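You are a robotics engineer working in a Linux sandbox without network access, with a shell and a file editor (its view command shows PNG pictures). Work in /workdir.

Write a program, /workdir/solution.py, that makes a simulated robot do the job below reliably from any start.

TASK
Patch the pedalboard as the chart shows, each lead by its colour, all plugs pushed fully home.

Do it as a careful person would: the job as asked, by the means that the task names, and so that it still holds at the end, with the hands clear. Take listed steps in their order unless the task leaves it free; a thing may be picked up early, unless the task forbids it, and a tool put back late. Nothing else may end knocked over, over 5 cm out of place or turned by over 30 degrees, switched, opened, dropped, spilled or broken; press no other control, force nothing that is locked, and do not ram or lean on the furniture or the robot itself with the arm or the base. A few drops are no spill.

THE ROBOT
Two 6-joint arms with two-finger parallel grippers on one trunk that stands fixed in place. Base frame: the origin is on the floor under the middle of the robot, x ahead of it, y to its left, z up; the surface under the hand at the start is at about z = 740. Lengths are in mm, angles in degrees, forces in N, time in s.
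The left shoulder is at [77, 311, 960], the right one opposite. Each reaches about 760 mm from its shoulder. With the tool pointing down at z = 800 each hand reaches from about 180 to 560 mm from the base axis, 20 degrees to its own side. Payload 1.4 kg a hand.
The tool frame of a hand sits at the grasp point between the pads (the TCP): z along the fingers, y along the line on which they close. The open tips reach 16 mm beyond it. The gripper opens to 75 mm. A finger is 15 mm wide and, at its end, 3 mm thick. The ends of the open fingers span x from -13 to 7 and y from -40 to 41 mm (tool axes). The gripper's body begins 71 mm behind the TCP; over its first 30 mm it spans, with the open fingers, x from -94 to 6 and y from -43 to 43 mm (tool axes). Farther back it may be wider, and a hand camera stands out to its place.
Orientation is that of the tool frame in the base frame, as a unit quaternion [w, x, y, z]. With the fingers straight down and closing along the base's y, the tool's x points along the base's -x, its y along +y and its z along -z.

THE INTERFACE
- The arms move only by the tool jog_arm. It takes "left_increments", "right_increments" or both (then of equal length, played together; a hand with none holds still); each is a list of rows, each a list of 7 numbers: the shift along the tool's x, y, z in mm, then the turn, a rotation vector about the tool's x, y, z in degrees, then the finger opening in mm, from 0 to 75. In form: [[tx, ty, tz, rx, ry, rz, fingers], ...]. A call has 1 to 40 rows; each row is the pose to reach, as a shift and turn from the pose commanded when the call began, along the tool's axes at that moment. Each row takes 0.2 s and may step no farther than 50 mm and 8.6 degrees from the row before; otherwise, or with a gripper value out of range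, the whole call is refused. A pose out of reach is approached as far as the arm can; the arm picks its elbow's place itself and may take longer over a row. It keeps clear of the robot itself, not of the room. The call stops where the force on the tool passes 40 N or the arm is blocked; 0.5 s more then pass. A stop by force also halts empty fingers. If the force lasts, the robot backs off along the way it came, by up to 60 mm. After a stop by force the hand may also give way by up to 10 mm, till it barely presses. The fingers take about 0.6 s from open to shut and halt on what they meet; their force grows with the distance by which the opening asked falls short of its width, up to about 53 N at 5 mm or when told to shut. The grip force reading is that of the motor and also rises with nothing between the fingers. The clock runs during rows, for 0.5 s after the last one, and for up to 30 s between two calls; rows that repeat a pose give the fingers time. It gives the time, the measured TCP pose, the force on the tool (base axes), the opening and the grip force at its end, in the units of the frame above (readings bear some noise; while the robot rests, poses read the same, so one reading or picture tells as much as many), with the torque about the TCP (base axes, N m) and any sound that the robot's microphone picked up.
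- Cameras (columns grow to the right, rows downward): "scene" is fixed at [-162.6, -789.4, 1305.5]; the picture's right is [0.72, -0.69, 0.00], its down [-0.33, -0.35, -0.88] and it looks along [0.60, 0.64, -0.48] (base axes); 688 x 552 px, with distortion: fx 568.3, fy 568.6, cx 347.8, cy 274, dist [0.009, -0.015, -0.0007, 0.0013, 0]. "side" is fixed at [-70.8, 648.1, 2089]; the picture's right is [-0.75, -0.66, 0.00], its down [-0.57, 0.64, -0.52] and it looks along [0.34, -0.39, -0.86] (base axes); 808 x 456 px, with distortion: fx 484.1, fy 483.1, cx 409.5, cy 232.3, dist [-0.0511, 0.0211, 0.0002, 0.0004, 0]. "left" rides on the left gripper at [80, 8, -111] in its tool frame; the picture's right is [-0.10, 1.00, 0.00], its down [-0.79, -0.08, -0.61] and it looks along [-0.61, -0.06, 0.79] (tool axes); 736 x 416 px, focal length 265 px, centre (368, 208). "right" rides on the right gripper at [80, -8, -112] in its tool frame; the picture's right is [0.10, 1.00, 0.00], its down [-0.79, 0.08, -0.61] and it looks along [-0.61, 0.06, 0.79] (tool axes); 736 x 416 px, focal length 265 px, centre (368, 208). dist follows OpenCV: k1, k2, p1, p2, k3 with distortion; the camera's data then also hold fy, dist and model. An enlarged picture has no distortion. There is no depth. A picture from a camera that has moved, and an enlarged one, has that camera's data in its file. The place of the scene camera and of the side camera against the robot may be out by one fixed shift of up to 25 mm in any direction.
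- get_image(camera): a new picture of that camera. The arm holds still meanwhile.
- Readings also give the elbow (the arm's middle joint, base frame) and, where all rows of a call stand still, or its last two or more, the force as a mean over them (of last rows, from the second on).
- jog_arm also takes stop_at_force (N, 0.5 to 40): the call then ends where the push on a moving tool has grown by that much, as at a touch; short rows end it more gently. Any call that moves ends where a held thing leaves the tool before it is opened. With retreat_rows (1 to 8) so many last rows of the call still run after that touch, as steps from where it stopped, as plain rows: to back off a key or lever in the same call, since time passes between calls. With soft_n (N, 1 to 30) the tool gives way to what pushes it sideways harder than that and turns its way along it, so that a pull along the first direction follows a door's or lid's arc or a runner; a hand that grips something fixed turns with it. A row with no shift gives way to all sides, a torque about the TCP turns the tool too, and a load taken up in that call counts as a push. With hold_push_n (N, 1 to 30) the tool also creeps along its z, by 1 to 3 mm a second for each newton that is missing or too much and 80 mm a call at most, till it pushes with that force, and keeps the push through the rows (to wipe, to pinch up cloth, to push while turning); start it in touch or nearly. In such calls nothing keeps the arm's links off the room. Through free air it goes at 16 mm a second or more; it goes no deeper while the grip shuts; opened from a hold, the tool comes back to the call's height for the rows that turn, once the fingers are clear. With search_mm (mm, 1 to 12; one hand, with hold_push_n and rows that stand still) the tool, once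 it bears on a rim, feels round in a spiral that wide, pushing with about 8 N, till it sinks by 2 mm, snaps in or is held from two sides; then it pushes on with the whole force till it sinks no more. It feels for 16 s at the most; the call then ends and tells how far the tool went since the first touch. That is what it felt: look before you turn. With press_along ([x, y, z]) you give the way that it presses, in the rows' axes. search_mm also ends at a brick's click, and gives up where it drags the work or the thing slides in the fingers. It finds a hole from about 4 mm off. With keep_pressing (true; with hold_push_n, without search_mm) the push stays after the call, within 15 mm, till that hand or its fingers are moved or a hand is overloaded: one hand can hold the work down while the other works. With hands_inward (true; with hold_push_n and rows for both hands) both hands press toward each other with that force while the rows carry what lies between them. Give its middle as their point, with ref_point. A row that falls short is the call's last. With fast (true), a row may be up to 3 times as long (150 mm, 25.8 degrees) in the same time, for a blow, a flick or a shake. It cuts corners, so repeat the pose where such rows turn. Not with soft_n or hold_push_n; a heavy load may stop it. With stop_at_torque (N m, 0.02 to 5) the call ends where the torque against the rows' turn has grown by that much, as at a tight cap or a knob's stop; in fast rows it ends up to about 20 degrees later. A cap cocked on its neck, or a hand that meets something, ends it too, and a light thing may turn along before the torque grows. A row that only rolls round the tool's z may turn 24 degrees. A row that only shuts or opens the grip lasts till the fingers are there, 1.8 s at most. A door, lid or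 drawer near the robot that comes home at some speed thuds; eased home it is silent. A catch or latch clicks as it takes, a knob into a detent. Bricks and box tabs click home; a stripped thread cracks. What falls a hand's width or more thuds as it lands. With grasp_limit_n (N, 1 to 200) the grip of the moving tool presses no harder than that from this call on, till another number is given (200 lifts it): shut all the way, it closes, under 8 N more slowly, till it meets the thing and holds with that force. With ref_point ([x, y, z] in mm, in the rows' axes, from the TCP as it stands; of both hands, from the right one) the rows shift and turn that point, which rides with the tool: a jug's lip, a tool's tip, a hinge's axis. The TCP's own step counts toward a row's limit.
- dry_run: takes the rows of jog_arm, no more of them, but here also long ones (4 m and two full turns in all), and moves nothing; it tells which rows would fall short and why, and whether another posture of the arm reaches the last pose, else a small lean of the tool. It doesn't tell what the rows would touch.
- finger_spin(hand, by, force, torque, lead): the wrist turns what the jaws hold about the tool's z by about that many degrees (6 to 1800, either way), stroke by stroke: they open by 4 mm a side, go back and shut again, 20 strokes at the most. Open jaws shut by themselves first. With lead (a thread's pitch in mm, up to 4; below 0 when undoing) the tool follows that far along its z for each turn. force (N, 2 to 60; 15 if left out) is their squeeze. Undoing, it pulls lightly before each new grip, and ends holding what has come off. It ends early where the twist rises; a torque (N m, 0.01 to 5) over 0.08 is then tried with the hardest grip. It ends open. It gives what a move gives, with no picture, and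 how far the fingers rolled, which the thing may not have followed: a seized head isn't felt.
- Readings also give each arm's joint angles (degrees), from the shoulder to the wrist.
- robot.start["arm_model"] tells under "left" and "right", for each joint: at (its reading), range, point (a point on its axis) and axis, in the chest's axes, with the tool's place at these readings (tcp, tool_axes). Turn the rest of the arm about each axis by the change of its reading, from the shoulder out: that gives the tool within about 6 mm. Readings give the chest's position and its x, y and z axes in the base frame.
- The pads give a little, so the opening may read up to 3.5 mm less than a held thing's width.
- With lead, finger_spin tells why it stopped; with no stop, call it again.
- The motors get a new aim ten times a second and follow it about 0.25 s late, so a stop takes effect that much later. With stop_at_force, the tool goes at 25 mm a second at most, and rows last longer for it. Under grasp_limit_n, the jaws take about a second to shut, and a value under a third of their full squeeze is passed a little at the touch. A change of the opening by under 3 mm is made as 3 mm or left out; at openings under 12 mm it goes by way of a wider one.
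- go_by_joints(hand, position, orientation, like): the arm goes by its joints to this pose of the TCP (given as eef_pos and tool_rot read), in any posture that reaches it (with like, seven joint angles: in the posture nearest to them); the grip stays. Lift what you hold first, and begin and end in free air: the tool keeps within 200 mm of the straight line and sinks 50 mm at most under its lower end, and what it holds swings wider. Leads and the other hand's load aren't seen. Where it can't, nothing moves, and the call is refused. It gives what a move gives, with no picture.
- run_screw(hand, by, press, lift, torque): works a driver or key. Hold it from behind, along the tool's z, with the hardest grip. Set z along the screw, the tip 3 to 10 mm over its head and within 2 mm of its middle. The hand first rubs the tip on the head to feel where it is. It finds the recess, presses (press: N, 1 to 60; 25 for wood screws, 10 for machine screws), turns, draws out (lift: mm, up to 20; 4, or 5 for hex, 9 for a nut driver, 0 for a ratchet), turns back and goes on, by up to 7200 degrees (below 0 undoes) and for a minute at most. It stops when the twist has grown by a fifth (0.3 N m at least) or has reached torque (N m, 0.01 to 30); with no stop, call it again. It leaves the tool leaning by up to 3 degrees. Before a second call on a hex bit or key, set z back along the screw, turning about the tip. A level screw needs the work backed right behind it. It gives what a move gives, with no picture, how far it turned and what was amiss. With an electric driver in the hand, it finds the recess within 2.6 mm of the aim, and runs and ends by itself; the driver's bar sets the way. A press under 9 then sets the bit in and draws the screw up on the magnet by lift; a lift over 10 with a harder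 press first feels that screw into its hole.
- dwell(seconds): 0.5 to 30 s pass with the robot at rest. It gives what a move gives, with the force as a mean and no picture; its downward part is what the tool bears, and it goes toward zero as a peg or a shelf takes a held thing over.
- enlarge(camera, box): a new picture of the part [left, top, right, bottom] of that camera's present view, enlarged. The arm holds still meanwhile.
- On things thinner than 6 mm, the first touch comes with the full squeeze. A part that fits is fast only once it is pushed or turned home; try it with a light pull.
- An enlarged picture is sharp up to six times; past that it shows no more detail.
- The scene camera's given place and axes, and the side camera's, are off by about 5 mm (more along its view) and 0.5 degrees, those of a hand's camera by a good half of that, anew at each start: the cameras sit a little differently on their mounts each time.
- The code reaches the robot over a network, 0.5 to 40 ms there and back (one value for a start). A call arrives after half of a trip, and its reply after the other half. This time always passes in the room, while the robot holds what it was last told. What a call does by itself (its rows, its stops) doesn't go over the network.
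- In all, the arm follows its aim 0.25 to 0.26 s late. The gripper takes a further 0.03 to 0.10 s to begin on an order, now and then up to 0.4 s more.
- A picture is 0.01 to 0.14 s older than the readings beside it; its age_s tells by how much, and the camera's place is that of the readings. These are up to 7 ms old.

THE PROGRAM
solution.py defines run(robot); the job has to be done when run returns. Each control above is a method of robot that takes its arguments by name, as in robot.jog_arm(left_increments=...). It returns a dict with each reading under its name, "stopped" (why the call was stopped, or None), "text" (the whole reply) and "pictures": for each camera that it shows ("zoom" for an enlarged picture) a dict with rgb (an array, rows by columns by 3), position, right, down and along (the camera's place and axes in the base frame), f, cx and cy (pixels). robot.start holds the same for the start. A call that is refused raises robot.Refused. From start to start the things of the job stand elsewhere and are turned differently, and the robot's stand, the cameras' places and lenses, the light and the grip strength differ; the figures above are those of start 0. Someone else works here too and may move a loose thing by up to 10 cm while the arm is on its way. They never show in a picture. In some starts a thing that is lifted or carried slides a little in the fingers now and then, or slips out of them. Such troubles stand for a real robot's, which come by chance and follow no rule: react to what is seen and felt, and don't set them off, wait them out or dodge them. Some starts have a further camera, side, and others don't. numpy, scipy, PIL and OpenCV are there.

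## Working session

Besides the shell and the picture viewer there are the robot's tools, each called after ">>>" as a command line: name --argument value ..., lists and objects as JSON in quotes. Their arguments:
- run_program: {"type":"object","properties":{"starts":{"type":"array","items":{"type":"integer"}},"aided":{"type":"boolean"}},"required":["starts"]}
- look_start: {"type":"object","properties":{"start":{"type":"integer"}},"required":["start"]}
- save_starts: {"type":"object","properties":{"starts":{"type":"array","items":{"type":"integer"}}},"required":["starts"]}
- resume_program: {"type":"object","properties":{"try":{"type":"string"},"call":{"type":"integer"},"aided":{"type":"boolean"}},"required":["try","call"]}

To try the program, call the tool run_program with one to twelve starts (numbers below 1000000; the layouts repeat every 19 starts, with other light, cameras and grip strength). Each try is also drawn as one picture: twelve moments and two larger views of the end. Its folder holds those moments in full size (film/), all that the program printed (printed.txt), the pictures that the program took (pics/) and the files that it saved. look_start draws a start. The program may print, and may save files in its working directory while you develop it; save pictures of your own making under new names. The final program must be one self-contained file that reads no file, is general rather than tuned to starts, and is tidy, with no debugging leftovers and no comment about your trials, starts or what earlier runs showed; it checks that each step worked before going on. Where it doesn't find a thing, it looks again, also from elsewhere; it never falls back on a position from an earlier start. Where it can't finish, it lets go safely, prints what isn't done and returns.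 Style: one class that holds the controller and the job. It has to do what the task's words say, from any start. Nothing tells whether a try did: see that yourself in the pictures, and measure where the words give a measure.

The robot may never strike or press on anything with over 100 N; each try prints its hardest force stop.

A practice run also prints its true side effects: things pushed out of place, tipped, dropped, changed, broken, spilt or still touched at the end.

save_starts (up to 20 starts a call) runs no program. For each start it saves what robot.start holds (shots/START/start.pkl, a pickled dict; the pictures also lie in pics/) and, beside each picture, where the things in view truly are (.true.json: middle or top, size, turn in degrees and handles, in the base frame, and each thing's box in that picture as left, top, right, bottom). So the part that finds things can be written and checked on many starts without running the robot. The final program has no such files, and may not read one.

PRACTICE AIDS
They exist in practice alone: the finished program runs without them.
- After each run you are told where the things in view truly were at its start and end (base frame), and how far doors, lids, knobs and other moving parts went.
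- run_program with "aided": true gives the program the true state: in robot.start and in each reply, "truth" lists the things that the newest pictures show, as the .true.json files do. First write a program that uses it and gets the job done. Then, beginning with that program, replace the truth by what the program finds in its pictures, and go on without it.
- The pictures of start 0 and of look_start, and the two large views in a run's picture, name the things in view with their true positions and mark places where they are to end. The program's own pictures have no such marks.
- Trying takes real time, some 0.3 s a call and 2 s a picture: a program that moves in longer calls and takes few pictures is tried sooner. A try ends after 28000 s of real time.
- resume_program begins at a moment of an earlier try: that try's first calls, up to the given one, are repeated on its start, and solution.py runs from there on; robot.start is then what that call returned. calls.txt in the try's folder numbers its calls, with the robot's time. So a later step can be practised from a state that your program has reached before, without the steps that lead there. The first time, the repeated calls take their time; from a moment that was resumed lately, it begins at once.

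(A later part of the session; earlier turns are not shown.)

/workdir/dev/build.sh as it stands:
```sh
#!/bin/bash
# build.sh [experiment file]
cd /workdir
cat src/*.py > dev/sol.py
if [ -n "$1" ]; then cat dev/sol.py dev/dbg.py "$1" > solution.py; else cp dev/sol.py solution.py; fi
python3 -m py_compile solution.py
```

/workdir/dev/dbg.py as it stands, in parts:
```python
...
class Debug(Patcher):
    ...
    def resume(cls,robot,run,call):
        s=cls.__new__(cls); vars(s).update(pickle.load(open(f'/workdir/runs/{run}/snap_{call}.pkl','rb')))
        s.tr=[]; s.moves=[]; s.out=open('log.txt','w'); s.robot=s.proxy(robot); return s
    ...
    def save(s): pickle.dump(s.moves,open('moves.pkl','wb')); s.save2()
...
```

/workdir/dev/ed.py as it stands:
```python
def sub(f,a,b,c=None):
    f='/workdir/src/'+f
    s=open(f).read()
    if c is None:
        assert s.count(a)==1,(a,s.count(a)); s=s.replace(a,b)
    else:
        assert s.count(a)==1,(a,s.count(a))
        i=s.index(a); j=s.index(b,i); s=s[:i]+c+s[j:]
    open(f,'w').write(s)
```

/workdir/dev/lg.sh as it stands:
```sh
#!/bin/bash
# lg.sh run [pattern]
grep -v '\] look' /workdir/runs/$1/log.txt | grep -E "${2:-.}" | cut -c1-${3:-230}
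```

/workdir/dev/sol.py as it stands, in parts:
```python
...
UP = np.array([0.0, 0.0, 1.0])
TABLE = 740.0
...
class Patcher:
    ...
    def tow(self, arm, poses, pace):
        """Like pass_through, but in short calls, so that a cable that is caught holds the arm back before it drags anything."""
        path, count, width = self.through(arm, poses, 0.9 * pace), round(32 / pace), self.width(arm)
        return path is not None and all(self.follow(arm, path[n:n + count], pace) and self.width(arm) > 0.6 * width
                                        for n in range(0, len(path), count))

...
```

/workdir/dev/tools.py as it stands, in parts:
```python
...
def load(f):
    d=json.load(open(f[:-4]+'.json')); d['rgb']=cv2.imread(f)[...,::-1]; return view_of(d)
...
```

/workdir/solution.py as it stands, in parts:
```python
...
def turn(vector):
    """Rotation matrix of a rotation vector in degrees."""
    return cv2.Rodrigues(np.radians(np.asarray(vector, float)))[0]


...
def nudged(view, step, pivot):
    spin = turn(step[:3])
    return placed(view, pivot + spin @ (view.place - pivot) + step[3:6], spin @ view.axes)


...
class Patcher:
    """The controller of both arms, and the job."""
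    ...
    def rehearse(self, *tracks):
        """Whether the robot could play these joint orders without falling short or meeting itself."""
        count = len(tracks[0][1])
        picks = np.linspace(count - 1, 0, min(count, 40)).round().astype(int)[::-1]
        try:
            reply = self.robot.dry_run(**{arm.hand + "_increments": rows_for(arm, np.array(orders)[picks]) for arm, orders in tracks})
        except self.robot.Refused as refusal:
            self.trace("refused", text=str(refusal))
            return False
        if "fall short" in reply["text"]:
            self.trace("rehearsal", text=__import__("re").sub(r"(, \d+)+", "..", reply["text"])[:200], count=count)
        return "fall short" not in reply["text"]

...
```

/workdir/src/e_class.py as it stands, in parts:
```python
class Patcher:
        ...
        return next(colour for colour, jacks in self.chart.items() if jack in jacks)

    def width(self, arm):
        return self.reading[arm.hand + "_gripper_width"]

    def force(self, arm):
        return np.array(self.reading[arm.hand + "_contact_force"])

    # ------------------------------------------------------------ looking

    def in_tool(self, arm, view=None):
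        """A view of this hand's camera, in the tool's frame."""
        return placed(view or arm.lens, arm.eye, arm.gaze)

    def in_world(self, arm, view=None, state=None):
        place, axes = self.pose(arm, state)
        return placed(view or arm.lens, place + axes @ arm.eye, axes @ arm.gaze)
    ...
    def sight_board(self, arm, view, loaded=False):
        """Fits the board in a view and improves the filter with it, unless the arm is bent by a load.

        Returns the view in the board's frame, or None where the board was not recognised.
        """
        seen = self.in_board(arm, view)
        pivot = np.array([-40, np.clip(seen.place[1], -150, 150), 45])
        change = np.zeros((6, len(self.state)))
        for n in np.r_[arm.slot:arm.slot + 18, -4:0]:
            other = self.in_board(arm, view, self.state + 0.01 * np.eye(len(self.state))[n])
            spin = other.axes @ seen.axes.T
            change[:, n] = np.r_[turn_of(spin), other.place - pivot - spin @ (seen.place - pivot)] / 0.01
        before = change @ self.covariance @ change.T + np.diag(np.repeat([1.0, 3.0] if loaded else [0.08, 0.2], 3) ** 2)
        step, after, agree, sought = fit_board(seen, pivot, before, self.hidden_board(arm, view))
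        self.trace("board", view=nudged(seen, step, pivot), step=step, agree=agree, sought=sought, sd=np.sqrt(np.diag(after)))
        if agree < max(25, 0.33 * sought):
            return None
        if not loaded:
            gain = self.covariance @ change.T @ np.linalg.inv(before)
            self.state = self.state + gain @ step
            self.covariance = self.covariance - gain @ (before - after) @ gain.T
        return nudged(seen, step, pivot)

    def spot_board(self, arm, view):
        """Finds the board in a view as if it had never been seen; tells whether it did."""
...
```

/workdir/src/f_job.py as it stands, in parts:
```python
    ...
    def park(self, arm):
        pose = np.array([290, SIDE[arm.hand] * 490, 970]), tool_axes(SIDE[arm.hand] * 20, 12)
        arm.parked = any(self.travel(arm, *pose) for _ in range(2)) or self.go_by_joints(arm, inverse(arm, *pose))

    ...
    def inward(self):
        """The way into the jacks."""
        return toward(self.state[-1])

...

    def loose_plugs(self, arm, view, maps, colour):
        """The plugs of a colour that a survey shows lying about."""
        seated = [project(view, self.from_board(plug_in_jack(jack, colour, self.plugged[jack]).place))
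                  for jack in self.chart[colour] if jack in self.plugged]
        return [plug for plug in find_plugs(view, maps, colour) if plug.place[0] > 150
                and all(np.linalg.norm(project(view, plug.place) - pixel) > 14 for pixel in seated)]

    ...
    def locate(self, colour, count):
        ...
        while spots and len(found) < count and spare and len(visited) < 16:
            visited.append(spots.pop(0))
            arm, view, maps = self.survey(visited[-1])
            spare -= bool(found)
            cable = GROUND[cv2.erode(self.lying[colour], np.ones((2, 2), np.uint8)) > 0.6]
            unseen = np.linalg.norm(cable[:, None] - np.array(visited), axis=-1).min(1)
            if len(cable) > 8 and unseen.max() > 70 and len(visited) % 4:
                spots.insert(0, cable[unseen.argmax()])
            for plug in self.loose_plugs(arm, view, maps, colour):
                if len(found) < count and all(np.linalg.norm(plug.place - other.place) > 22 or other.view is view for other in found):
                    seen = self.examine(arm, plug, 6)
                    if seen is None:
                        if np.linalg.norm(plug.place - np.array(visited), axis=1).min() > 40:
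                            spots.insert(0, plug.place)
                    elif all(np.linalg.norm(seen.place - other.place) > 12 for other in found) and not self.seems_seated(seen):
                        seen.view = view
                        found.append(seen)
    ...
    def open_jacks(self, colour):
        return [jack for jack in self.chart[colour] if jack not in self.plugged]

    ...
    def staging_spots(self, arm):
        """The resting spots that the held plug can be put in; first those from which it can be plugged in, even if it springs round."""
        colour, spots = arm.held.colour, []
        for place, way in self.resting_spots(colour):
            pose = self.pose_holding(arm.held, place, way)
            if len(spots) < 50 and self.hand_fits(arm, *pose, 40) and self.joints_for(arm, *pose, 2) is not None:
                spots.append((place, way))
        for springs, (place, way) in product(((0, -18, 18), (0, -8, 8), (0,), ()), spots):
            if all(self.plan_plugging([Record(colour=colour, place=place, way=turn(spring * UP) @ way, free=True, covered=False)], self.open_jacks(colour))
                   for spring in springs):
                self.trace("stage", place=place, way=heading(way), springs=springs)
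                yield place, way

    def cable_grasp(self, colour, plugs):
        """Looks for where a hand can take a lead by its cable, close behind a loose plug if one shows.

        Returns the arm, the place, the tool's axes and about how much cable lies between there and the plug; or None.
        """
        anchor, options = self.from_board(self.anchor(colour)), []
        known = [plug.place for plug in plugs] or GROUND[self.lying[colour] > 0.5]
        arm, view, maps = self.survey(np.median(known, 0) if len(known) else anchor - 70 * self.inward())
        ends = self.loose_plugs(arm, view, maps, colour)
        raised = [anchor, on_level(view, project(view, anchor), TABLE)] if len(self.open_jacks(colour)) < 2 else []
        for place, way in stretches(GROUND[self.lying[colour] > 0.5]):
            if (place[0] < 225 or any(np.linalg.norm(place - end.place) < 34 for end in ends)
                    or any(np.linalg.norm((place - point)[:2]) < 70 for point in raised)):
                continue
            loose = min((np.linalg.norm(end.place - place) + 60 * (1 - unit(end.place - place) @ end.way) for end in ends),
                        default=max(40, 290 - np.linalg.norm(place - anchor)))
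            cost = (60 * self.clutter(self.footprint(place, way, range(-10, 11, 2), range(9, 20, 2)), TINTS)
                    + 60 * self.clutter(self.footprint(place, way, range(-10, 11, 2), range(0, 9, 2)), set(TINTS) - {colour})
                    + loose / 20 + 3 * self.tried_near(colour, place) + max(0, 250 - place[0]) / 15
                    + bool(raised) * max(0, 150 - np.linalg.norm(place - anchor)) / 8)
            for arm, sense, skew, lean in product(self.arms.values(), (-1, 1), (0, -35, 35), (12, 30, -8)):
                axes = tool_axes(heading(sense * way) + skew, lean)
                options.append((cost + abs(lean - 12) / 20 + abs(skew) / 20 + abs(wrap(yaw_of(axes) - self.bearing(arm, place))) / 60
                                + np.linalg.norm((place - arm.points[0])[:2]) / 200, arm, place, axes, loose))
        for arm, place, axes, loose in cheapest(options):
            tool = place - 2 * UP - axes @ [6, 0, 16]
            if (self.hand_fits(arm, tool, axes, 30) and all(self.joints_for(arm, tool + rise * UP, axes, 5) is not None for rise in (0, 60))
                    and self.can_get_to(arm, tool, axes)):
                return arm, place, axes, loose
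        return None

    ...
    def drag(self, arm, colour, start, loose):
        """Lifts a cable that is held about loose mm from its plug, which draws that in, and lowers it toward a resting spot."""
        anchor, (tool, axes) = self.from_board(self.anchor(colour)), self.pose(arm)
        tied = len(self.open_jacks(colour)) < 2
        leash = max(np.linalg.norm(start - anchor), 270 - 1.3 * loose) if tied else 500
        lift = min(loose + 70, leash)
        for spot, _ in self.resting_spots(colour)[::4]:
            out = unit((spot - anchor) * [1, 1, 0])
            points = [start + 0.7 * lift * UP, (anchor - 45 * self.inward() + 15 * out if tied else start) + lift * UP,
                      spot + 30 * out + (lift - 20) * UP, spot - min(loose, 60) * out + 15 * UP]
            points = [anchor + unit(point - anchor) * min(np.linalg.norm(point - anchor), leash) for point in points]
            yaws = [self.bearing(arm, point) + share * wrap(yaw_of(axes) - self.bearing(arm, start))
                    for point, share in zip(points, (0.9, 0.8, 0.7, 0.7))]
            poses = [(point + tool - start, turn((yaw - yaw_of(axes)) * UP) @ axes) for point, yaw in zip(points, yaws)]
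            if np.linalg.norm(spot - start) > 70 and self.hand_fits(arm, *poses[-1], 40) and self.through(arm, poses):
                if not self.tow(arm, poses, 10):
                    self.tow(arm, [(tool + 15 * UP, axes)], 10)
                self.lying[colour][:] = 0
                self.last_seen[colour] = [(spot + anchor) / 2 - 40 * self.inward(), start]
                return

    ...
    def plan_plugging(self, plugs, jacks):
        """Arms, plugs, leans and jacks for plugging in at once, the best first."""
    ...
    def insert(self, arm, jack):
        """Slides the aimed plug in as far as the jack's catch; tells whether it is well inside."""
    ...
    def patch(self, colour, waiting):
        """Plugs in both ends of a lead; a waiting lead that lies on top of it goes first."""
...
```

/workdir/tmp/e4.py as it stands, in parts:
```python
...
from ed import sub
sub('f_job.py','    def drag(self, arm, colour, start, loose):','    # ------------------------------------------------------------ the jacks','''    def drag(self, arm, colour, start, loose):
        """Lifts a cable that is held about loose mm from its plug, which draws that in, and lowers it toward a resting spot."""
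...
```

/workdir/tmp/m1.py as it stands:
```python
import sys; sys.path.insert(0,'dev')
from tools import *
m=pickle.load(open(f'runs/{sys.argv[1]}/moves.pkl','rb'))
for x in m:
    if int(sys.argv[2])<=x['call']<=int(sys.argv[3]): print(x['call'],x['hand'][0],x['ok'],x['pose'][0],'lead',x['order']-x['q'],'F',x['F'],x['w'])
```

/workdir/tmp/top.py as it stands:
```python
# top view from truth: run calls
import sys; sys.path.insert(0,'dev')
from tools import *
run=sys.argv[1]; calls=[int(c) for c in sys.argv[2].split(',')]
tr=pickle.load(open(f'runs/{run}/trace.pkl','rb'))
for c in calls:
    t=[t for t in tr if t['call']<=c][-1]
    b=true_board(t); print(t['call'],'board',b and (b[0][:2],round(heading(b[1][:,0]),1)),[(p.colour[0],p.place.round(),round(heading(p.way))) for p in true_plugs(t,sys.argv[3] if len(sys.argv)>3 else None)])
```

```bash
cd /workdir && sed -n '/^\[1849\]/,/^\[186[0-9]\]/p' runs/039_start28/log.txt | cut -c1-200 | head; sed -n '/^\[1953\]/,/^\[202[0-9]\]/p' runs/039_start28/log.txt | cut -c1-200 | head; python3 tmp/m1.py 039_start28 1849 1858; python3 tmp/m1.py 039_start28 1953 2016; python3 tmp/top.py 039_start28 1829,1870,1928,2030,2086 blue
```

```text
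[1849] tugging w=3.5
[1853] SNAP locate {'colour': 'blue'}
[1858] look hand=right
[1862] look hand=right
[1953] tugging w=3.8
[1987] held back strain=[-0.63  0.    0.02  0.    4.19 -0.32] place=[349.25 192.33 851.12]
[2011] SNAP locate {'colour': 'blue'}
[2016] look hand=left
[2020] look hand=left
1849 r True [247.01  -6.66 758.48] lead [ 0.33  1.63 -0.64 -0.3  -0.07  0.47] F [-3.  -5.5  3.5] 3.5
1850 r True [247.74  -6.75 758.64] lead [ 0.38  1.52 -0.38 -0.74 -0.19  0.48] F [-2.7 -5.8  4. ] 39.4
1853 r True [247.78  -7.62 809.08] lead [ 0.17 -1.17 -0.73  0.53 -0.01  0.12] F [-1.1 -0.3 -3.4] 39.7
1854 r True [247.56  -7.96 809.74] lead [ 0.17 -1.23 -0.5   0.17 -0.02  0.22] F [-0.3 -0.2 -2.6] 74.5
1857 r True [ 345.95 -344.73  897.88] lead [ 0.14  0.75 -0.78  0.77  0.51 -0.46] F [-3.5  1.3 -1.4] 74.5
1953 l True [241.31 -10.92 757.97] lead [ 0.43  1.31  0.84 -1.02 -0.91 -0.22] F [1.8 0.4 3.6] 3.8
1957 l True [242.89  -9.72 783.36] lead [ 0.01 -1.08 -1.14  0.98 -0.05 -0.91] F [-0.7 -0.1 -2.6] 3.8
1959 l True [243.18  -9.94 810.75] lead [ 0.06 -0.95 -1.21  0.92  0.27 -1.08] F [ 0.   0.5 -2.9] 3.8
1961 l True [244.29  -6.38 836.35] lead [-0.15 -0.92 -1.51  0.75  0.11 -0.64] F [-0.7  1.  -3.1] 3.8
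1963 l True [250.15  -3.56 860.25] lead [ 0.26 -1.71 -0.85  0.23 -0.77 -0.45] F [-0.9  1.3 -4.7] 3.8
1965 l True [265.36   9.46 880.1 ] lead [-0.11 -1.48 -0.64  0.17 -0.93 -0.58] F [-1.   0.4 -4.5] 3.8
1967 l True [279.6   22.43 894.88] lead [-0.14 -1.77 -0.31  0.24 -0.55 -0.54] F [-0.2  0.2 -3.6] 3.8
1969 l True [291.9   38.07 910.63] lead [-0.2  -1.51 -0.76  0.48 -0.43 -0.65] F [ 1.1 -2.  -4.2] 3.8
1971 l True [306.5   52.06 923.88] lead [-0.27 -1.72 -1.15  1.12 -0.34 -0.62] F [-1.1  0.7 -5.6] 3.8
1973 l True [324.28  67.85 937.01] lead [-0.06 -1.09 -1.72  2.28 -0.75 -0.33] F [-5.   3.3 -8.8] 3.8
1975 l True [331.52  84.31 934.33] lead [-0.18 -1.67  0.29  0.72 -0.19 -0.72] F [ 6.9 -5.4 -1.4] 3.8
1977 l True [332.79 106.45 927.13] lead [-0.38 -1.3   0.81 -0.22 -0.15 -0.71] F [ 7.4 -6.4 -0.5] 3.8
1979 l True [335.51 127.65 914.09] lead [-0.49 -1.11  0.96 -0.64  0.19 -0.79] F [ 6.8 -4.5 -0.4] 3.8
1981 l True [341.67 148.6  898.3 ] lead [-0.43 -1.24  1.13 -0.48  0.61 -0.49] F [ 6.3 -5.  -0.8] 3.8
1983 l True [344.39 167.45 883.15] lead [-0.63 -0.5   1.24 -0.51  1.3  -0.75] F [ 3.2 -3.5 -1.6] 3.8
1985 l True [345.82 182.41 867.4 ] lead [-1.15  1.49  0.48  0.36  2.93 -1.05] F [-1.  -5.   1.4] 3.8
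1987 l True [349.25 192.33 851.12] lead [-1.46  0.96  1.01 -0.18  4.43 -1.32] F [-0.3 -5.6  0.6] 3.8
1991 l True [333.99 162.98 841.29] lead [ 0.3   0.97  0.73 -0.53  0.43  0.42] F [-0.3  0.8  2.5] 3.8
1993 l True [323.64 143.29 834.22] lead [ 0.36  1.03  0.97 -0.93 -0.07  0.54] F [0.2 1.7 2.8] 3.8
1995 l True [311.36 121.64 825.52] lead [ 0.44  1.19  0.7  -0.81  0.03  0.63] F [0.6 0.7 2.4] 3.8
1997 l True [298.93 100.32 815.74] lead [ 0.61  0.84 -0.67 -1.07  0.29  0.77] F [-4.6  4.3  1.8] 3.8
1999 l True [286.24  77.52 807.48] lead [ 0.17  1.23 -1.08 -0.77 -0.15  0.26] F [-4.2  5.2  1.6] 3.8
2001 l True [274.61  57.06 799.1 ] lead [ 0.38  1.42 -1.35 -0.75  0.    0.61] F [-4.7  6.3  1.8] 3.8
2003 l True [265.15  39.12 789.3 ] lead [ 0.81  1.38 -1.67 -0.79 -0.72  0.3 ] F [-3.6  6.8  1.6] 3.8
2005 l True [252.63  13.99 782.7 ] lead [ 0.35  1.5  -1.32  0.   -1.01  0.65] F [-3.6  6.3  1.5] 3.8
2007 l True [244.75 -10.44 773.21] lead [ 0.77  1.24 -0.79  0.02 -0.6   0.89] F [-2.8  8.2  2.1] 3.8
2008 l True [244.98  -9.46 773.68] lead [ 0.87  1.33 -0.86 -0.01 -0.55  0.96] F [-0.2  0.5  0.2] 39.7
2011 l True [245.65 -11.3  823.87] lead [-0.02 -1.23 -1.23  0.62  0.01  0.07] F [-0.2 -0.1 -2.6] 39.7
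2012 l True [246.52 -11.92 825.07] lead [ 0.02 -1.03 -1.22  0.68 -0.01  0.07] F [ 1.6 -1.6 -2.5] 74.8
2015 l True [306.26 164.63 900.64] lead [ 0.22 -0.55  0.51 -0.39  0.73 -0.03] F [ 4.7 -1.8  0.1] 74.8
1829 board None [('b', array([131., 132., 747.]), -51), ('b', array([399.,  69., 787.]), -172)]
1870 board (array([466., -52.]), np.float64(9.0)) [('b', array([129., 151., 747.]), -52), ('b', array([399.,  69., 787.]), -172)]
1928 board None [('b', array([129., 151., 747.]), -52), ('b', array([399.,  69., 787.]), -172)]
2029 board (array([466., -52.]), np.float64(9.0)) [('b', array([ 94.,  38., 710.]), -158), ('b', array([399.,  69., 787.]), -171)]
2086 board (array([466., -52.]), np.float64(9.0)) [('b', array([ 94.,  38., 710.]), -158), ('b', array([399.,  69., 787.]), -171)]
```

```bash
cd /workdir && cat > tmp/e5.py <<'EOF'
import sys; sys.path.insert(0,'dev')
from ed import sub
sub('f_job.py','''                if not self.tow(arm, poses, 10):
                    self.tow(arm, [(tool + 15 * UP, axes)], 10)
''','''                slack = np.r_[(anchor - 50 * self.inward() + 45 * out)[:2], TABLE + 60] if tied else start + 15 * UP
                any(self.tow(arm, way, 10) for way in (poses, [(slack + tool - start, poses[1][1])], [(tool + 15 * UP, axes)]))
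''')
sub('f_job.py','''+ np.linalg.norm((place - arm.points[0])[:2]) / 200, arm, place, axes, loose))''','''+ np.linalg.norm(((place + anchor) / 2 - arm.points[0])[:2]) / 60, arm, place, axes, loose))''')
EOF
python3 tmp/e5.py
cat > tmp/r1.py <<'EOF'
def run(robot):
    d=Debug.resume(robot,'035_start28',1755); d.cap=2700
    try:
        d.patch('blue',[]); d.patch('red',[]); 
        for arm in d.arms.values(): d.park(arm)
    except RuntimeError: pass
    finally: d.save()
EOF
dev/build.sh tmp/r1.py
```

```text
(no output)
```

>>> resume_program --try "035_start28" --call 1755 --aided true

```text
start 28: the program ran to its end; ended at 1949 s after 945 calls; force stops 0; side effects: pb red lead b is still touched; picture: runs/040_start28/film.png
truly, at the start (base frame, mm): red pedal lead middle [407.0, 406.0, 743.0]; red patch plug middle [297.0, 392.0, 747.0], turned -72.0 degrees; red patch plug middle [310.0, 352.0, 747.0], turned -72.0 degrees; yellow pedal lead middle [421.0, -446.0, 743.0]; yellow patch plug middle [319.0, -491.0, 747.0], turned -55.0 degrees; yellow patch plug middle [343.0, -525.0, 747.0], turned -55.0 degrees; green pedal lead middle [541.0, -568.0, 743.0]; green patch plug middle [430.0, -578.0, 747.0], turned -74.0 degrees; green patch plug middle [442.0, -618.0, 747.0], turned -74.0 degrees; blue pedal lead middle [599.0, 395.0, 743.0]; blue patch plug middle [488.0, 390.0, 747.0], turned -77.0 degrees; blue patch plug middle [498.0, 349.0, 747.0], turned -77.0 degrees; pedalboard middle [462.0, -53.0, 789.0], turned -81.0 degrees; patching work board middle [447.0, -55.0, 751.0], turned -81.0 degrees
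truly, at the end (base frame, mm): red pedal lead middle [357.0, 30.0, 789.0]; red patch plug middle [383.0, 107.0, 787.0], turned -81.0 degrees; red patch plug middle [386.0, 6.0, 787.0], turned -81.0 degrees; yellow pedal lead middle [319.0, -127.0, 764.0]; yellow patch plug middle [429.0, -189.0, 787.0], turned 99.0 degrees; yellow patch plug middle [405.0, -32.0, 787.0], turned 99.0 degrees; green pedal lead middle [324.0, -173.0, 765.0]; green patch plug middle [435.0, -229.0, 787.0], turned 99.0 degrees; green patch plug middle [414.0, -91.0, 787.0], turned 99.0 degrees; blue pedal lead middle [324.0, -39.0, 795.0]; blue patch plug middle [420.0, -130.0, 787.0], turned -81.0 degrees; blue patch plug middle [389.0, 67.0, 787.0], turned -81.0 degrees; pedalboard middle [468.0, -52.0, 789.0], turned -81.0 degrees; patching work board middle [452.0, -54.0, 751.0], turned -81.0 degrees; patch chart middle [772.0, -40.0, 873.0], turned -95.0 degrees
```

```bash
cd /workdir && dev/lg.sh 040_start28 'located|tug|plan|lay |no way|stage|held back|inspect|picked' 200 | head -60
```

```text
[1829] located colour=blue plugs=[] over=set()
[1839] tug hand=left place=[247.31 -31.83 744.  ] yaw=0.68 loose=136.2
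[1851] tugging w=3.8
[1883] held back strain=[-0.55  0.    0.    0.34  3.38 -0.06] place=[348.42 178.32 863.32]
[1903] located colour=blue plugs=[(array([214.,  57., 752.]), -153)] over=set()
[1958] picked w=13.0 F=[-0.9  2.2  3.9] place=[-3.46  0.    8.14] way=[0.98 0.   0.22] sense=-1 lean=-12 pinned=False
[1970] stage place=[334.07 272.94 746.9 ] way=59.68 springs=(0, -18, 18)
[2013] located colour=blue plugs=[(array([314., 260., 751.]), 98)] over={'red'}
[2034] picked w=13.0 F=[-0.7  1.1  3.3] place=[ 1.11  0.   11.24] way=[ 0.95 -0.   -0.32] sense=-1 lean=20 pinned=False
[2046] stage place=[290.05 174.14 746.9 ] way=59.68 springs=(0, -18, 18)
[2071] located colour=blue plugs=[(array([282., 188., 747.]), 99)] over=set()
[2075] plan hand=right colour=blue lean=24 jack=5
[2097] picked w=12.7 F=[ -4.5 -10.6   2.2] place=[-0.86  0.   14.45] way=[-0.91 -0.    0.41] sense=1 lean=24 pinned=False
[2219] inspect jack=5 gap=-0.62 share=0.7 place=[-17.18   0.09   0.23] way=[ 1.   -0.01  0.01]
[2236] no way start=[287.68 490.94 969.78] stop=[200.  337.5 900. ]
[2241] no way start=[287.68 490.94 969.78] stop=[200.  337.5 900. ]
[2246] located colour=red plugs=[(array([202., 308., 748.]), 139)] over=set()
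[2256] no way start=[222.87 343.29 899.84] stop=[202.48 308.01 900.  ]
[2261] no way start=[222.87 343.29 899.84] stop=[202.48 308.01 900.  ]
[2266] tug hand=left place=[248.25 273.88 744.  ] yaw=-26.66 loose=56.02
[2278] tugging w=3.2
[2347] located colour=red plugs=[(array([234., 243., 748.]), 164)] over=set()
[2366] picked w=13.0 F=[ 0.1 -0.8  1.1] place=[-0.42 -0.    8.85] way=[ 0.98 -0.    0.2 ] sense=-1 lean=-12 pinned=False
[2378] stage place=[294.79 276.82 746.99] way=59.48 springs=(0, -18, 18)
[2413] located colour=red plugs=[(array([287., 278., 749.]), 114)] over=set()
[2436] picked w=12.7 F=[1.9 1.  3.1] place=[ 0.65  0.   11.08] way=[ 0.94 -0.   -0.33] sense=-1 lean=20 pinned=False
[2448] stage place=[299.72 247.23 746.99] way=59.48 springs=(0, -18, 18)
[2475] located colour=red plugs=[(array([288., 270., 747.]), 111)] over=set()
[2479] plan hand=right colour=red lean=37 jack=2
[2494] located colour=red plugs=[(array([289., 270., 748.]), 111)] over=set()
[2498] plan hand=right colour=red lean=37 jack=2
[2512] located colour=red plugs=[(array([289., 270., 747.]), 111)] over=set()
[2517] tug hand=left place=[302.29 238.33 744.  ] yaw=-72.8 loose=34.91
[2529] tugging w=3.2
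[2581] located colour=red plugs=[(array([292., 296., 749.]), 109)] over=set()
[2582] plan hand=left colour=red lean=14 jack=2
[2607] picked w=12.7 F=[-0.4 -0.1  3.3] place=[-3.81 -0.   11.44] way=[-0.97 -0.    0.25] sense=1 lean=14 pinned=False
```

```bash
cd /workdir && cat > src/g_main.py <<'EOF'


def run(robot):
    Patcher(robot).run()
EOF
cat > dev/clean.py <<'EOF'
"""Builds the final solution.py from src/, without the trace calls."""
import ast, glob, re
text=''.join(open(f).read() for f in sorted(glob.glob('/workdir/src/*.py')))
def is_trace(n): return isinstance(n,ast.Expr) and isinstance(n.value,ast.Call) and getattr(n.value.func,'attr','')=='trace'
drop=set()
for n in ast.walk(ast.parse(text)):
    if is_trace(n) or isinstance(n,ast.If) and not n.orelse and all(map(is_trace,n.body)):
        drop|=set(range(n.lineno,n.end_lineno+1))
    if isinstance(n,ast.FunctionDef) and n.name=='trace': drop|=set(range(n.lineno-1,n.end_lineno+1))
text=''.join(l for i,l in enumerate(text.splitlines(True),1) if i not in drop).replace(' as refusal:',':')
text=re.sub(r'\n{4,}','\n\n\n',text)
assert 'trace' not in text
compile(text,'solution.py','exec')
open('/workdir/solution.py','w').write(text)
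print(len(text.splitlines()),'lines; longest',max(map(len,text.splitlines())))
EOF
python3 dev/clean.py; python3 -m pyflakes solution.py 2>&1 | head; python3 - <<'EOF'
import ast,re
t=open('/workdir/solution.py').read(); tree=ast.parse(t)
names=[n.name for n in ast.walk(tree) if isinstance(n,ast.FunctionDef)]
for n in tree.body:
    if isinstance(n,ast.Assign):
        for x in ast.walk(n.targets[0]):
            if isinstance(x,ast.Name): names.append(x.id)
print([n for n in names if len(re.findall(r'\b'+n+r'\b',t))<2])
EOF
cat src/b_board.py
```

```text
python3.13: No module named pyflakes
['__getattr__', 'PEDALS']

# ---------------------------------------------------------------- edges

def find_edges(view, points, tangents, outward, tints, reach, floor=5.0):
    """Searches across each model edge point for the step where its tint falls off outward.

    Returns the indices of the points that were found, their pixels and the search directions.
    """
    if len(points) == 0:
        return np.zeros(0, int), np.zeros((0, 2)), np.zeros((0, 2))
    at = project(view, points)
    along = unit(project(view, points + 0.2 * tangents) - at)
    across = np.c_[-along[:, 1], along[:, 0]]
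    across *= np.sign(((project(view, points + 0.2 * outward) - at) * across).sum(1))[:, None]
    steps = np.arange(-reach - 1.5, reach + 1.51, 0.5)
    line = at[:, None] + across[:, None] * steps[None, :, None]
    profile = sum(sample(view.rgb, line + along[:, None] * side) for side in (-1, 0, 1)) / 3
    profile = (profile * tints[:, None]).sum(2)
    fall = profile[:, :-2] - profile[:, 2:]
    fall = (fall[:, :-2] + fall[:, 1:-1] + fall[:, 2:]) / 3
    peak = (fall[:, 1:-1] * (1 - 0.5 * (steps[3:-3] / reach) ** 2)).argmax(1) + 1
    before, best, after = (fall[np.arange(len(at)), peak + k] for k in (-1, 0, 1))
    offset = steps[peak + 2] + 0.25 * (before - after) / np.minimum(before - 2 * best + after, -1e-6)
    found = np.flatnonzero((best > floor) & (best >= before) & (best >= after))
    return found, (at + across * offset[:, None])[found], across[found]


def robust_step(residual, start, prior, scale, rounds=4):
    """Minimises outlier-proof pixel residuals plus a Gaussian prior about zero.

    Returns the solution, its information matrix and the residuals.
    """
    x = np.array(start, float)
    for _ in range(rounds):
        miss = residual(x)
        jac = np.array([(residual(x + step) - miss) / 0.01 for step in 0.01 * np.eye(len(x))]).T
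        weight = 1 / (1 + (miss / scale) ** 2) / (3 * scale) ** 2
        information = (jac * weight[:, None]).T @ jac + prior
        x = x - np.linalg.solve(information, jac.T @ (weight * miss) + prior @ x)
    return x, information, residual(x)


def fit_outline(view, outline, tint, spread, start, hidden=None):
    """Fits the parameters of a small thing's outline to its edges, with spread as their prior about zero.

    Returns them, and the share of the outline's points that agree.
    """
    prior, step = np.diag(1 / np.asarray(spread, float) ** 2), np.array(start, float)
    scale = view.f / np.linalg.norm(outline(step)[0].mean(0) - view.place)
    for reach in (2.8, 2.0, 1.2, 0.6, 0.4):
        reach = max(2.0, reach * scale)
        points, tangents, outward = outline(step)
        at = project(view, points)
        seen = np.flatnonzero(inside(view, at) & (True if hidden is None else sample(hidden, at[None])[0] == 0))
        tints = np.tile(unit(np.array(tint, float)), (len(seen), 1))
        found, pixels, normals = find_edges(view, points[seen], tangents[seen], outward[seen], tints, reach, 4.0)
        if len(found) < 12:
            return step, 0.0
        step, _, miss = robust_step(lambda x: ((project(view, outline(x)[0][seen[found]]) - pixels) * normals).sum(1),
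                                    step, prior, max(0.35, reach / 6), 3)
    return step, (np.abs(miss) < max(0.7, 0.2 * scale)).sum() / len(points)


# ---------------------------------------------------------------- the pedalboard
# Its frame: x into the jacks, y to the left, z up from the table.

PEDALS = ("junction", "tuner", "reverb", "boost")
JACK_NAMES = ("junction guitar", "junction amp", "tuner in", "tuner out",
              "reverb in", "reverb out", "boost in", "boost out")
JACKS = np.array([[-54.3, y + side, 47.0] for y in (150, 50, -50, -150) for side in (20, -20)])
BOXES = [(np.array([-54, y - 39, 29.0]), np.array([54, y + 39, 75.1]), 4.0) for y in (150, 50, -50, -150)]
BOXES += [(np.array([-56, -215, 12.5]), np.array([56, 215, 29.3]), 3.5),
          (np.array([-100, -240, 0.0]), np.array([70, 240, 9.0]), 0.0)]
BARE_SPOTS = [y + side for y in (150, 50, -50, -150) for side in (20, -20)]  # y of places between knobs and switch
PLATE, WORK_BOARD, WOOD, HOLE, DISPLAY, NUT = range(4, 10)
SHADES = np.array([[25, 25, 28], [225, 225, 225], [20, 150, 155], [230, 120, 20], [20, 20, 22],
                   [160, 162, 160], [150, 105, 65], [15, 15, 15], [30, 30, 30], [130, 125, 115]], float)


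def cast(origin, directions):
    """For each ray, the box of the board that it meets first (or WOOD) and how far along."""
    hits = []
    directions = np.where(np.abs(directions) < 1e-9, 1e-9, directions)
    for low, high, radius in BOXES:
        a, b = (low + 0.3 * radius - origin) / directions, (high - 0.3 * radius - origin) / directions
        near, far = np.minimum(a, b).max(1), np.maximum(a, b).min(1)
        hits.append(np.where((near < far) & (near > 0), near, np.inf))
    hits = np.array(hits + [np.full(len(directions), 1e6)])
    return hits.argmin(0), hits.min(0)


def board_outline(eye):
    """Points on the board's edges as seen from eye: place, tangent, outward direction and part."""
    rows, axes = [], np.eye(3)

    def add(points, tangent, outward, part):
        rows.append(np.hstack(np.broadcast_arrays(points, tangent, outward) + (np.full((len(points), 1), part),)))

    for part, (low, high, radius) in enumerate(BOXES):
        for a, b, c in ((0, 1, 2), (1, 2, 0), (2, 0, 1)):
            count = ((12, 10, 5), (12, 40, 0), (16, 44, 0))[max(0, part - 3)][a]
            for sb, sc in ((-1, -1), (-1, 1), (1, -1), (1, 1)) if count else ():
                points = np.zeros((count, 3))
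                points[:, a] = np.linspace(low[a] + radius + 3, high[a] - radius - 3, count)
                points[:, b] = high[b] - radius if sb > 0 else low[b] + radius
                points[:, c] = high[c] - radius if sc > 0 else low[c] + radius
                out = unit(np.cross(axes[a], points[0] - eye))
                out *= np.sign(out[b] * sb + out[c] * sc)
                if part == WORK_BOARD and points[0, 2] > 0:
                    add(points, axes[a], axes[b] * sb if b != 2 else axes[c] * sc, part)
                elif part != WORK_BOARD and min(out[b] * sb, out[c] * sc) > 0.02:
                    add(points + radius * out, axes[a], out, part)
    angles = np.arange(12) * np.pi / 6
    ring = np.c_[0 * angles, np.cos(angles), np.sin(angles)]
    for jack in JACKS if eye[0] < -90 else ():
        add(jack + 3.3 * ring, np.cross(ring, axes[0]), ring, HOLE)
    for side, x in ((-1, -42.7), (1, -14.1)):
        y = 50 + 25.8 * side
        add(np.linspace([-40, y, 75.4], [-17, y, 75.4], 6), axes[0], side * axes[1], DISPLAY)
        add(np.linspace([x, 27, 75.4], [x, 73, 75.4], 8), axes[1], side * axes[0], DISPLAY)
    rows = np.vstack(rows)
    return rows[:, :3], rows[:, 3:6], rows[:, 6:9], rows[:, 9].astype(int)


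def board_edges(view, reach, hidden):
    """Matches the visible outline of the board; returns points, pixels, normals and the number sought."""
    points, tangents, outward, parts = board_outline(view.place)
    at, sight = project(view, points), points - view.place
    distance = np.linalg.norm(sight, axis=1)
    seen = inside(view, at) & (sight @ view.axes[:, 2] > 30) & (sample(hidden, at[None])[0] == 0)
    seen &= (1 - cast(view.place, sight)[1]) * distance < np.where(parts <= PLATE, 6, 1)
    aside = unit(np.cross(sight, tangents))
    aside *= (np.sign((aside * outward).sum(1)) * np.maximum(1.5, 2.5 * distance / view.f))[:, None]
    beyond, within = cast(view.place, sight + aside)[0], cast(view.place, sight - aside)[0]
    seen &= ((parts > WOOD) | (within == parts)) & ((parts > PLATE) | (beyond != parts))
    beyond = np.select([parts == HOLE, parts == DISPLAY, parts == WORK_BOARD], [NUT, 1, WOOD], beyond)
    tints = SHADES[parts] - SHADES[beyond]
    seen &= np.linalg.norm(tints, axis=1) > 75
    tints = unit(tints)
    tints[parts == WORK_BOARD] = [-0.55, 0, 0.83]
    found, pixels, normals = find_edges(view, points[seen], tangents[seen], outward[seen], tints[seen], reach)
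    return points[seen][found], pixels, normals, int(seen.sum())


def hsv_of(rgb, blur=0.8):
    smooth = cv2.GaussianBlur(rgb.astype(np.float32), (0, 0), blur) / 255
    return cv2.split(cv2.cvtColor(smooth, cv2.COLOR_RGB2HSV))


def pedal_masks(rgb):
    """Pixels in the colours of the four pedals, in their order."""
    hue, sat, val = hsv_of(rgb)
    return (val < 0.24, (sat < 0.2) & (val > 0.6), (hue > 160) & (hue < 195) & (sat > 0.47) & (val > 0.22),
            (hue > 12) & (hue < 38) & (sat > 0.72) & (val > 0.35))


def guess_board(view, hidden):
    """The x, y and yaw at which the pedals' tops best cover their colours, and how well (0 to 1)."""
    poses = np.stack(np.meshgrid(np.arange(320, 640, 10), np.arange(-260, 261, 10), np.arange(-40, 41, 5)), -1).reshape(-1, 3)
    cos, sin = np.cos(np.radians(poses[:, 2:])), np.sin(np.radians(poses[:, 2:]))
    score = 0
    for (low, high, _), mask in zip(BOXES, pedal_masks(view.rgb)):
        top = [(x, y, high[2], 1) for x in (-48, 0, 46) for y in (low[1] + 6, high[1] - 6)]
        x, y, z, weight = np.array(top + [(-54, low[1] + 39, z, 1) for z in (36, 52)]
                                   + [(-58, low[1] + 39, 18, -1), (70, low[1] + 39, high[2], -1)]).T
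        at = project(view, np.stack(np.broadcast_arrays(poses[:, :1] + x * cos - y * sin, poses[:, 1:2] + x * sin + y * cos,
                                                        z + TABLE), -1))
        votes = cv2.blur(np.where(hidden > 0, 0, mask).astype(np.float32), (3, 3))
        score = score + (sample(votes, at) * inside(view, at)) @ weight * (0.3 if low[1] > 100 else 1)
    return poses[score.argmax()], score.max() / 26.4


def board_shift(view, hidden, span):
    """The turn of the camera, within span pixels, that lays the model's pedals on their colours."""
    height, width = view.rgb.shape[:2]
    grid = np.stack(np.meshgrid(np.arange(0, width, 2), np.arange(0, height, 2)), -1)
    parts = cast(view.place, rays(view, grid.reshape(-1, 2)))[0].reshape(grid.shape[:2])
    if not (parts < PLATE).any():
        return np.zeros(3)
    score = 0
    for part, mask in enumerate(pedal_masks(view.rgb)):
        votes = np.where(hidden > 0, 0, mask - 0.3)[::2, ::2].astype(np.float32)
        shape = (parts == part) | ((parts == PLATE) & (part == 0))
        score = score + cv2.matchTemplate(np.pad(votes, span // 2), shape.astype(np.float32), cv2.TM_CCORR) \
            * (0.4 if part == 0 else 1)
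    shift = (np.array(np.unravel_index(score.argmax(), score.shape))[::-1] - span // 2) * 2
    middle = grid[parts < PLATE].mean(0)
    return np.degrees(np.cross(unit(rays(view, middle + shift)), unit(rays(view, middle))))


def fit_board(view, pivot, covariance, hidden):
    """Corrects a view (in the board's frame) whose error about pivot has that covariance.

    Returns the correction, its covariance, and how many edge points agree of how many sought.
    """
    prior = np.linalg.inv(covariance)
    distance = np.linalg.norm(pivot - view.place)
    doubt = view.f * np.sqrt(np.trace(covariance[3:, 3:])) / distance + 100 * np.radians(
        np.sqrt(np.trace(covariance[:3, :3])))
    step, information, agree, sought = np.zeros(6), prior, 0, 0
    if doubt > 9:
        spin = board_shift(view, hidden, 2 * int(min(2 * doubt, 90) / 2))
        step = np.r_[spin, view.place - pivot - turn(spin) @ (view.place - pivot)]
    for reach in (12, 9, 6, 4, 2.5, 2.5)[0 if doubt > 9 else 2:]:
        points, pixels, normals, sought = board_edges(nudged(view, step, pivot), reach, hidden)
        if len(points) < 12:
            return step, covariance, 0, sought
        step, information, miss = robust_step(
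            lambda x: ((project(nudged(view, x, pivot), points) - pixels) * normals).sum(1),
            step, prior, max(0.45, reach / 6))
        agree = int((np.abs(miss) < max(0.9, 0.35 * view.f / distance)).sum())
    return step, np.linalg.inv(information), agree, sought
Traceback (most recent call last):
  File "/workdir/dev/clean.py", line 12, in <module>
    assert 'trace' not in text
           ^^^^^^^^^^^^^^^^^^^
AssertionError
```

```bash
cd /workdir && sed -i "s/assert 'trace' not in text/assert 'self.trace' not in text and 'def trace' not in text/" dev/clean.py && sed -i '/^PEDALS = /d' src/b_board.py && python3 dev/clean.py && cat > dev/lint.py <<'EOF'
import ast,re
t=open('/workdir/solution.py').read(); tree=ast.parse(t)
names=[n.name for n in ast.walk(tree) if isinstance(n,ast.FunctionDef)]
for n in tree.body:
    if isinstance(n,ast.Assign):
        names+=[x.id for x in ast.walk(n.targets[0]) if isinstance(x,ast.Name)]
print('unused',[n for n in names if len(re.findall(r'\b'+n+r'\b',t))<2])
for f in ast.walk(tree):
    if isinstance(f,ast.FunctionDef):
        st={x.id for x in ast.walk(f) if isinstance(x,ast.Name) and isinstance(x.ctx,ast.Store)}|{a.arg for a in f.args.args}
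        ld={x.id for x in ast.walk(f) if isinstance(x,ast.Name) and isinstance(x.ctx,ast.Load)}
        if st-ld-{'_','self'}: print(f.name,st-ld-{'_'})
print([ (i,len(l)) for i,l in enumerate(t.splitlines(),1) if len(l)>140])
EOF
python3 dev/lint.py; grep -n "self.force\|loaded" solution.py
```

```text
1836 lines; longest 155
unused ['__init__']
loose_plugs {'arm'}
[(1435, 155)]
758:    def sight_board(self, arm, view, loaded=False):
770:        before = change @ self.covariance @ change.T + np.diag(np.repeat([1.0, 3.0] if loaded else [0.08, 0.2], 3) ** 2)
774:        if not loaded:
```

```bash
cd /workdir && cat > tmp/e6.py <<'EOF'
import sys; sys.path.insert(0,'dev')
from ed import sub
sub('e_class.py','    def sight_board(self, arm, view, loaded=False):\n        """Fits the board in a view and improves the filter with it, unless the arm is bent by a load.','    def sight_board(self, arm, view):\n        """Fits the board in a view and improves the filter with it.')
sub('e_class.py','[1.0, 3.0] if loaded else [0.08, 0.2]','[0.08, 0.2]')
sub('e_class.py','        if not loaded:','        return nudged(seen, step, pivot)\n\n    def spot_board','''        gain = self.covariance @ change.T @ np.linalg.inv(before)
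        self.state = self.state + gain @ step
        self.covariance = self.covariance - gain @ (before - after) @ gain.T
''')
sub('e_class.py','    def force(self, arm):','    # ------------------------------------------------------------ looking','')
sub('f_job.py','def loose_plugs(self, arm, view, maps, colour)','def loose_plugs(self, view, maps, colour)')
sub('f_job.py','in self.loose_plugs(arm, view','in self.loose_plugs(view')
sub('f_job.py','= self.loose_plugs(arm, view','= self.loose_plugs(view')
sub('f_job.py','''            if all(self.plan_plugging([Record(colour=colour, place=place, way=turn(spring * UP) @ way, free=True, covered=False)], self.open_jacks(colour))
                   for spring in springs):
''','''            sprung = (Record(colour=colour, place=place, way=turn(spring * UP) @ way, free=True, covered=False) for spring in springs)
            if all(self.plan_plugging([plug], self.open_jacks(colour)) for plug in sprung):
''')
EOF
python3 tmp/e6.py; echo "    def force(s,arm): return np.array(s.reading[arm.hand+'_contact_force'])" >> dev/dbg.py; python3 dev/clean.py; python3 dev/lint.py; mkdir -p keep; cp solution.py keep/v1.py; cp -r src keep/src_v1
```

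```text
1832 lines; longest 140
unused ['__init__']
[]
```

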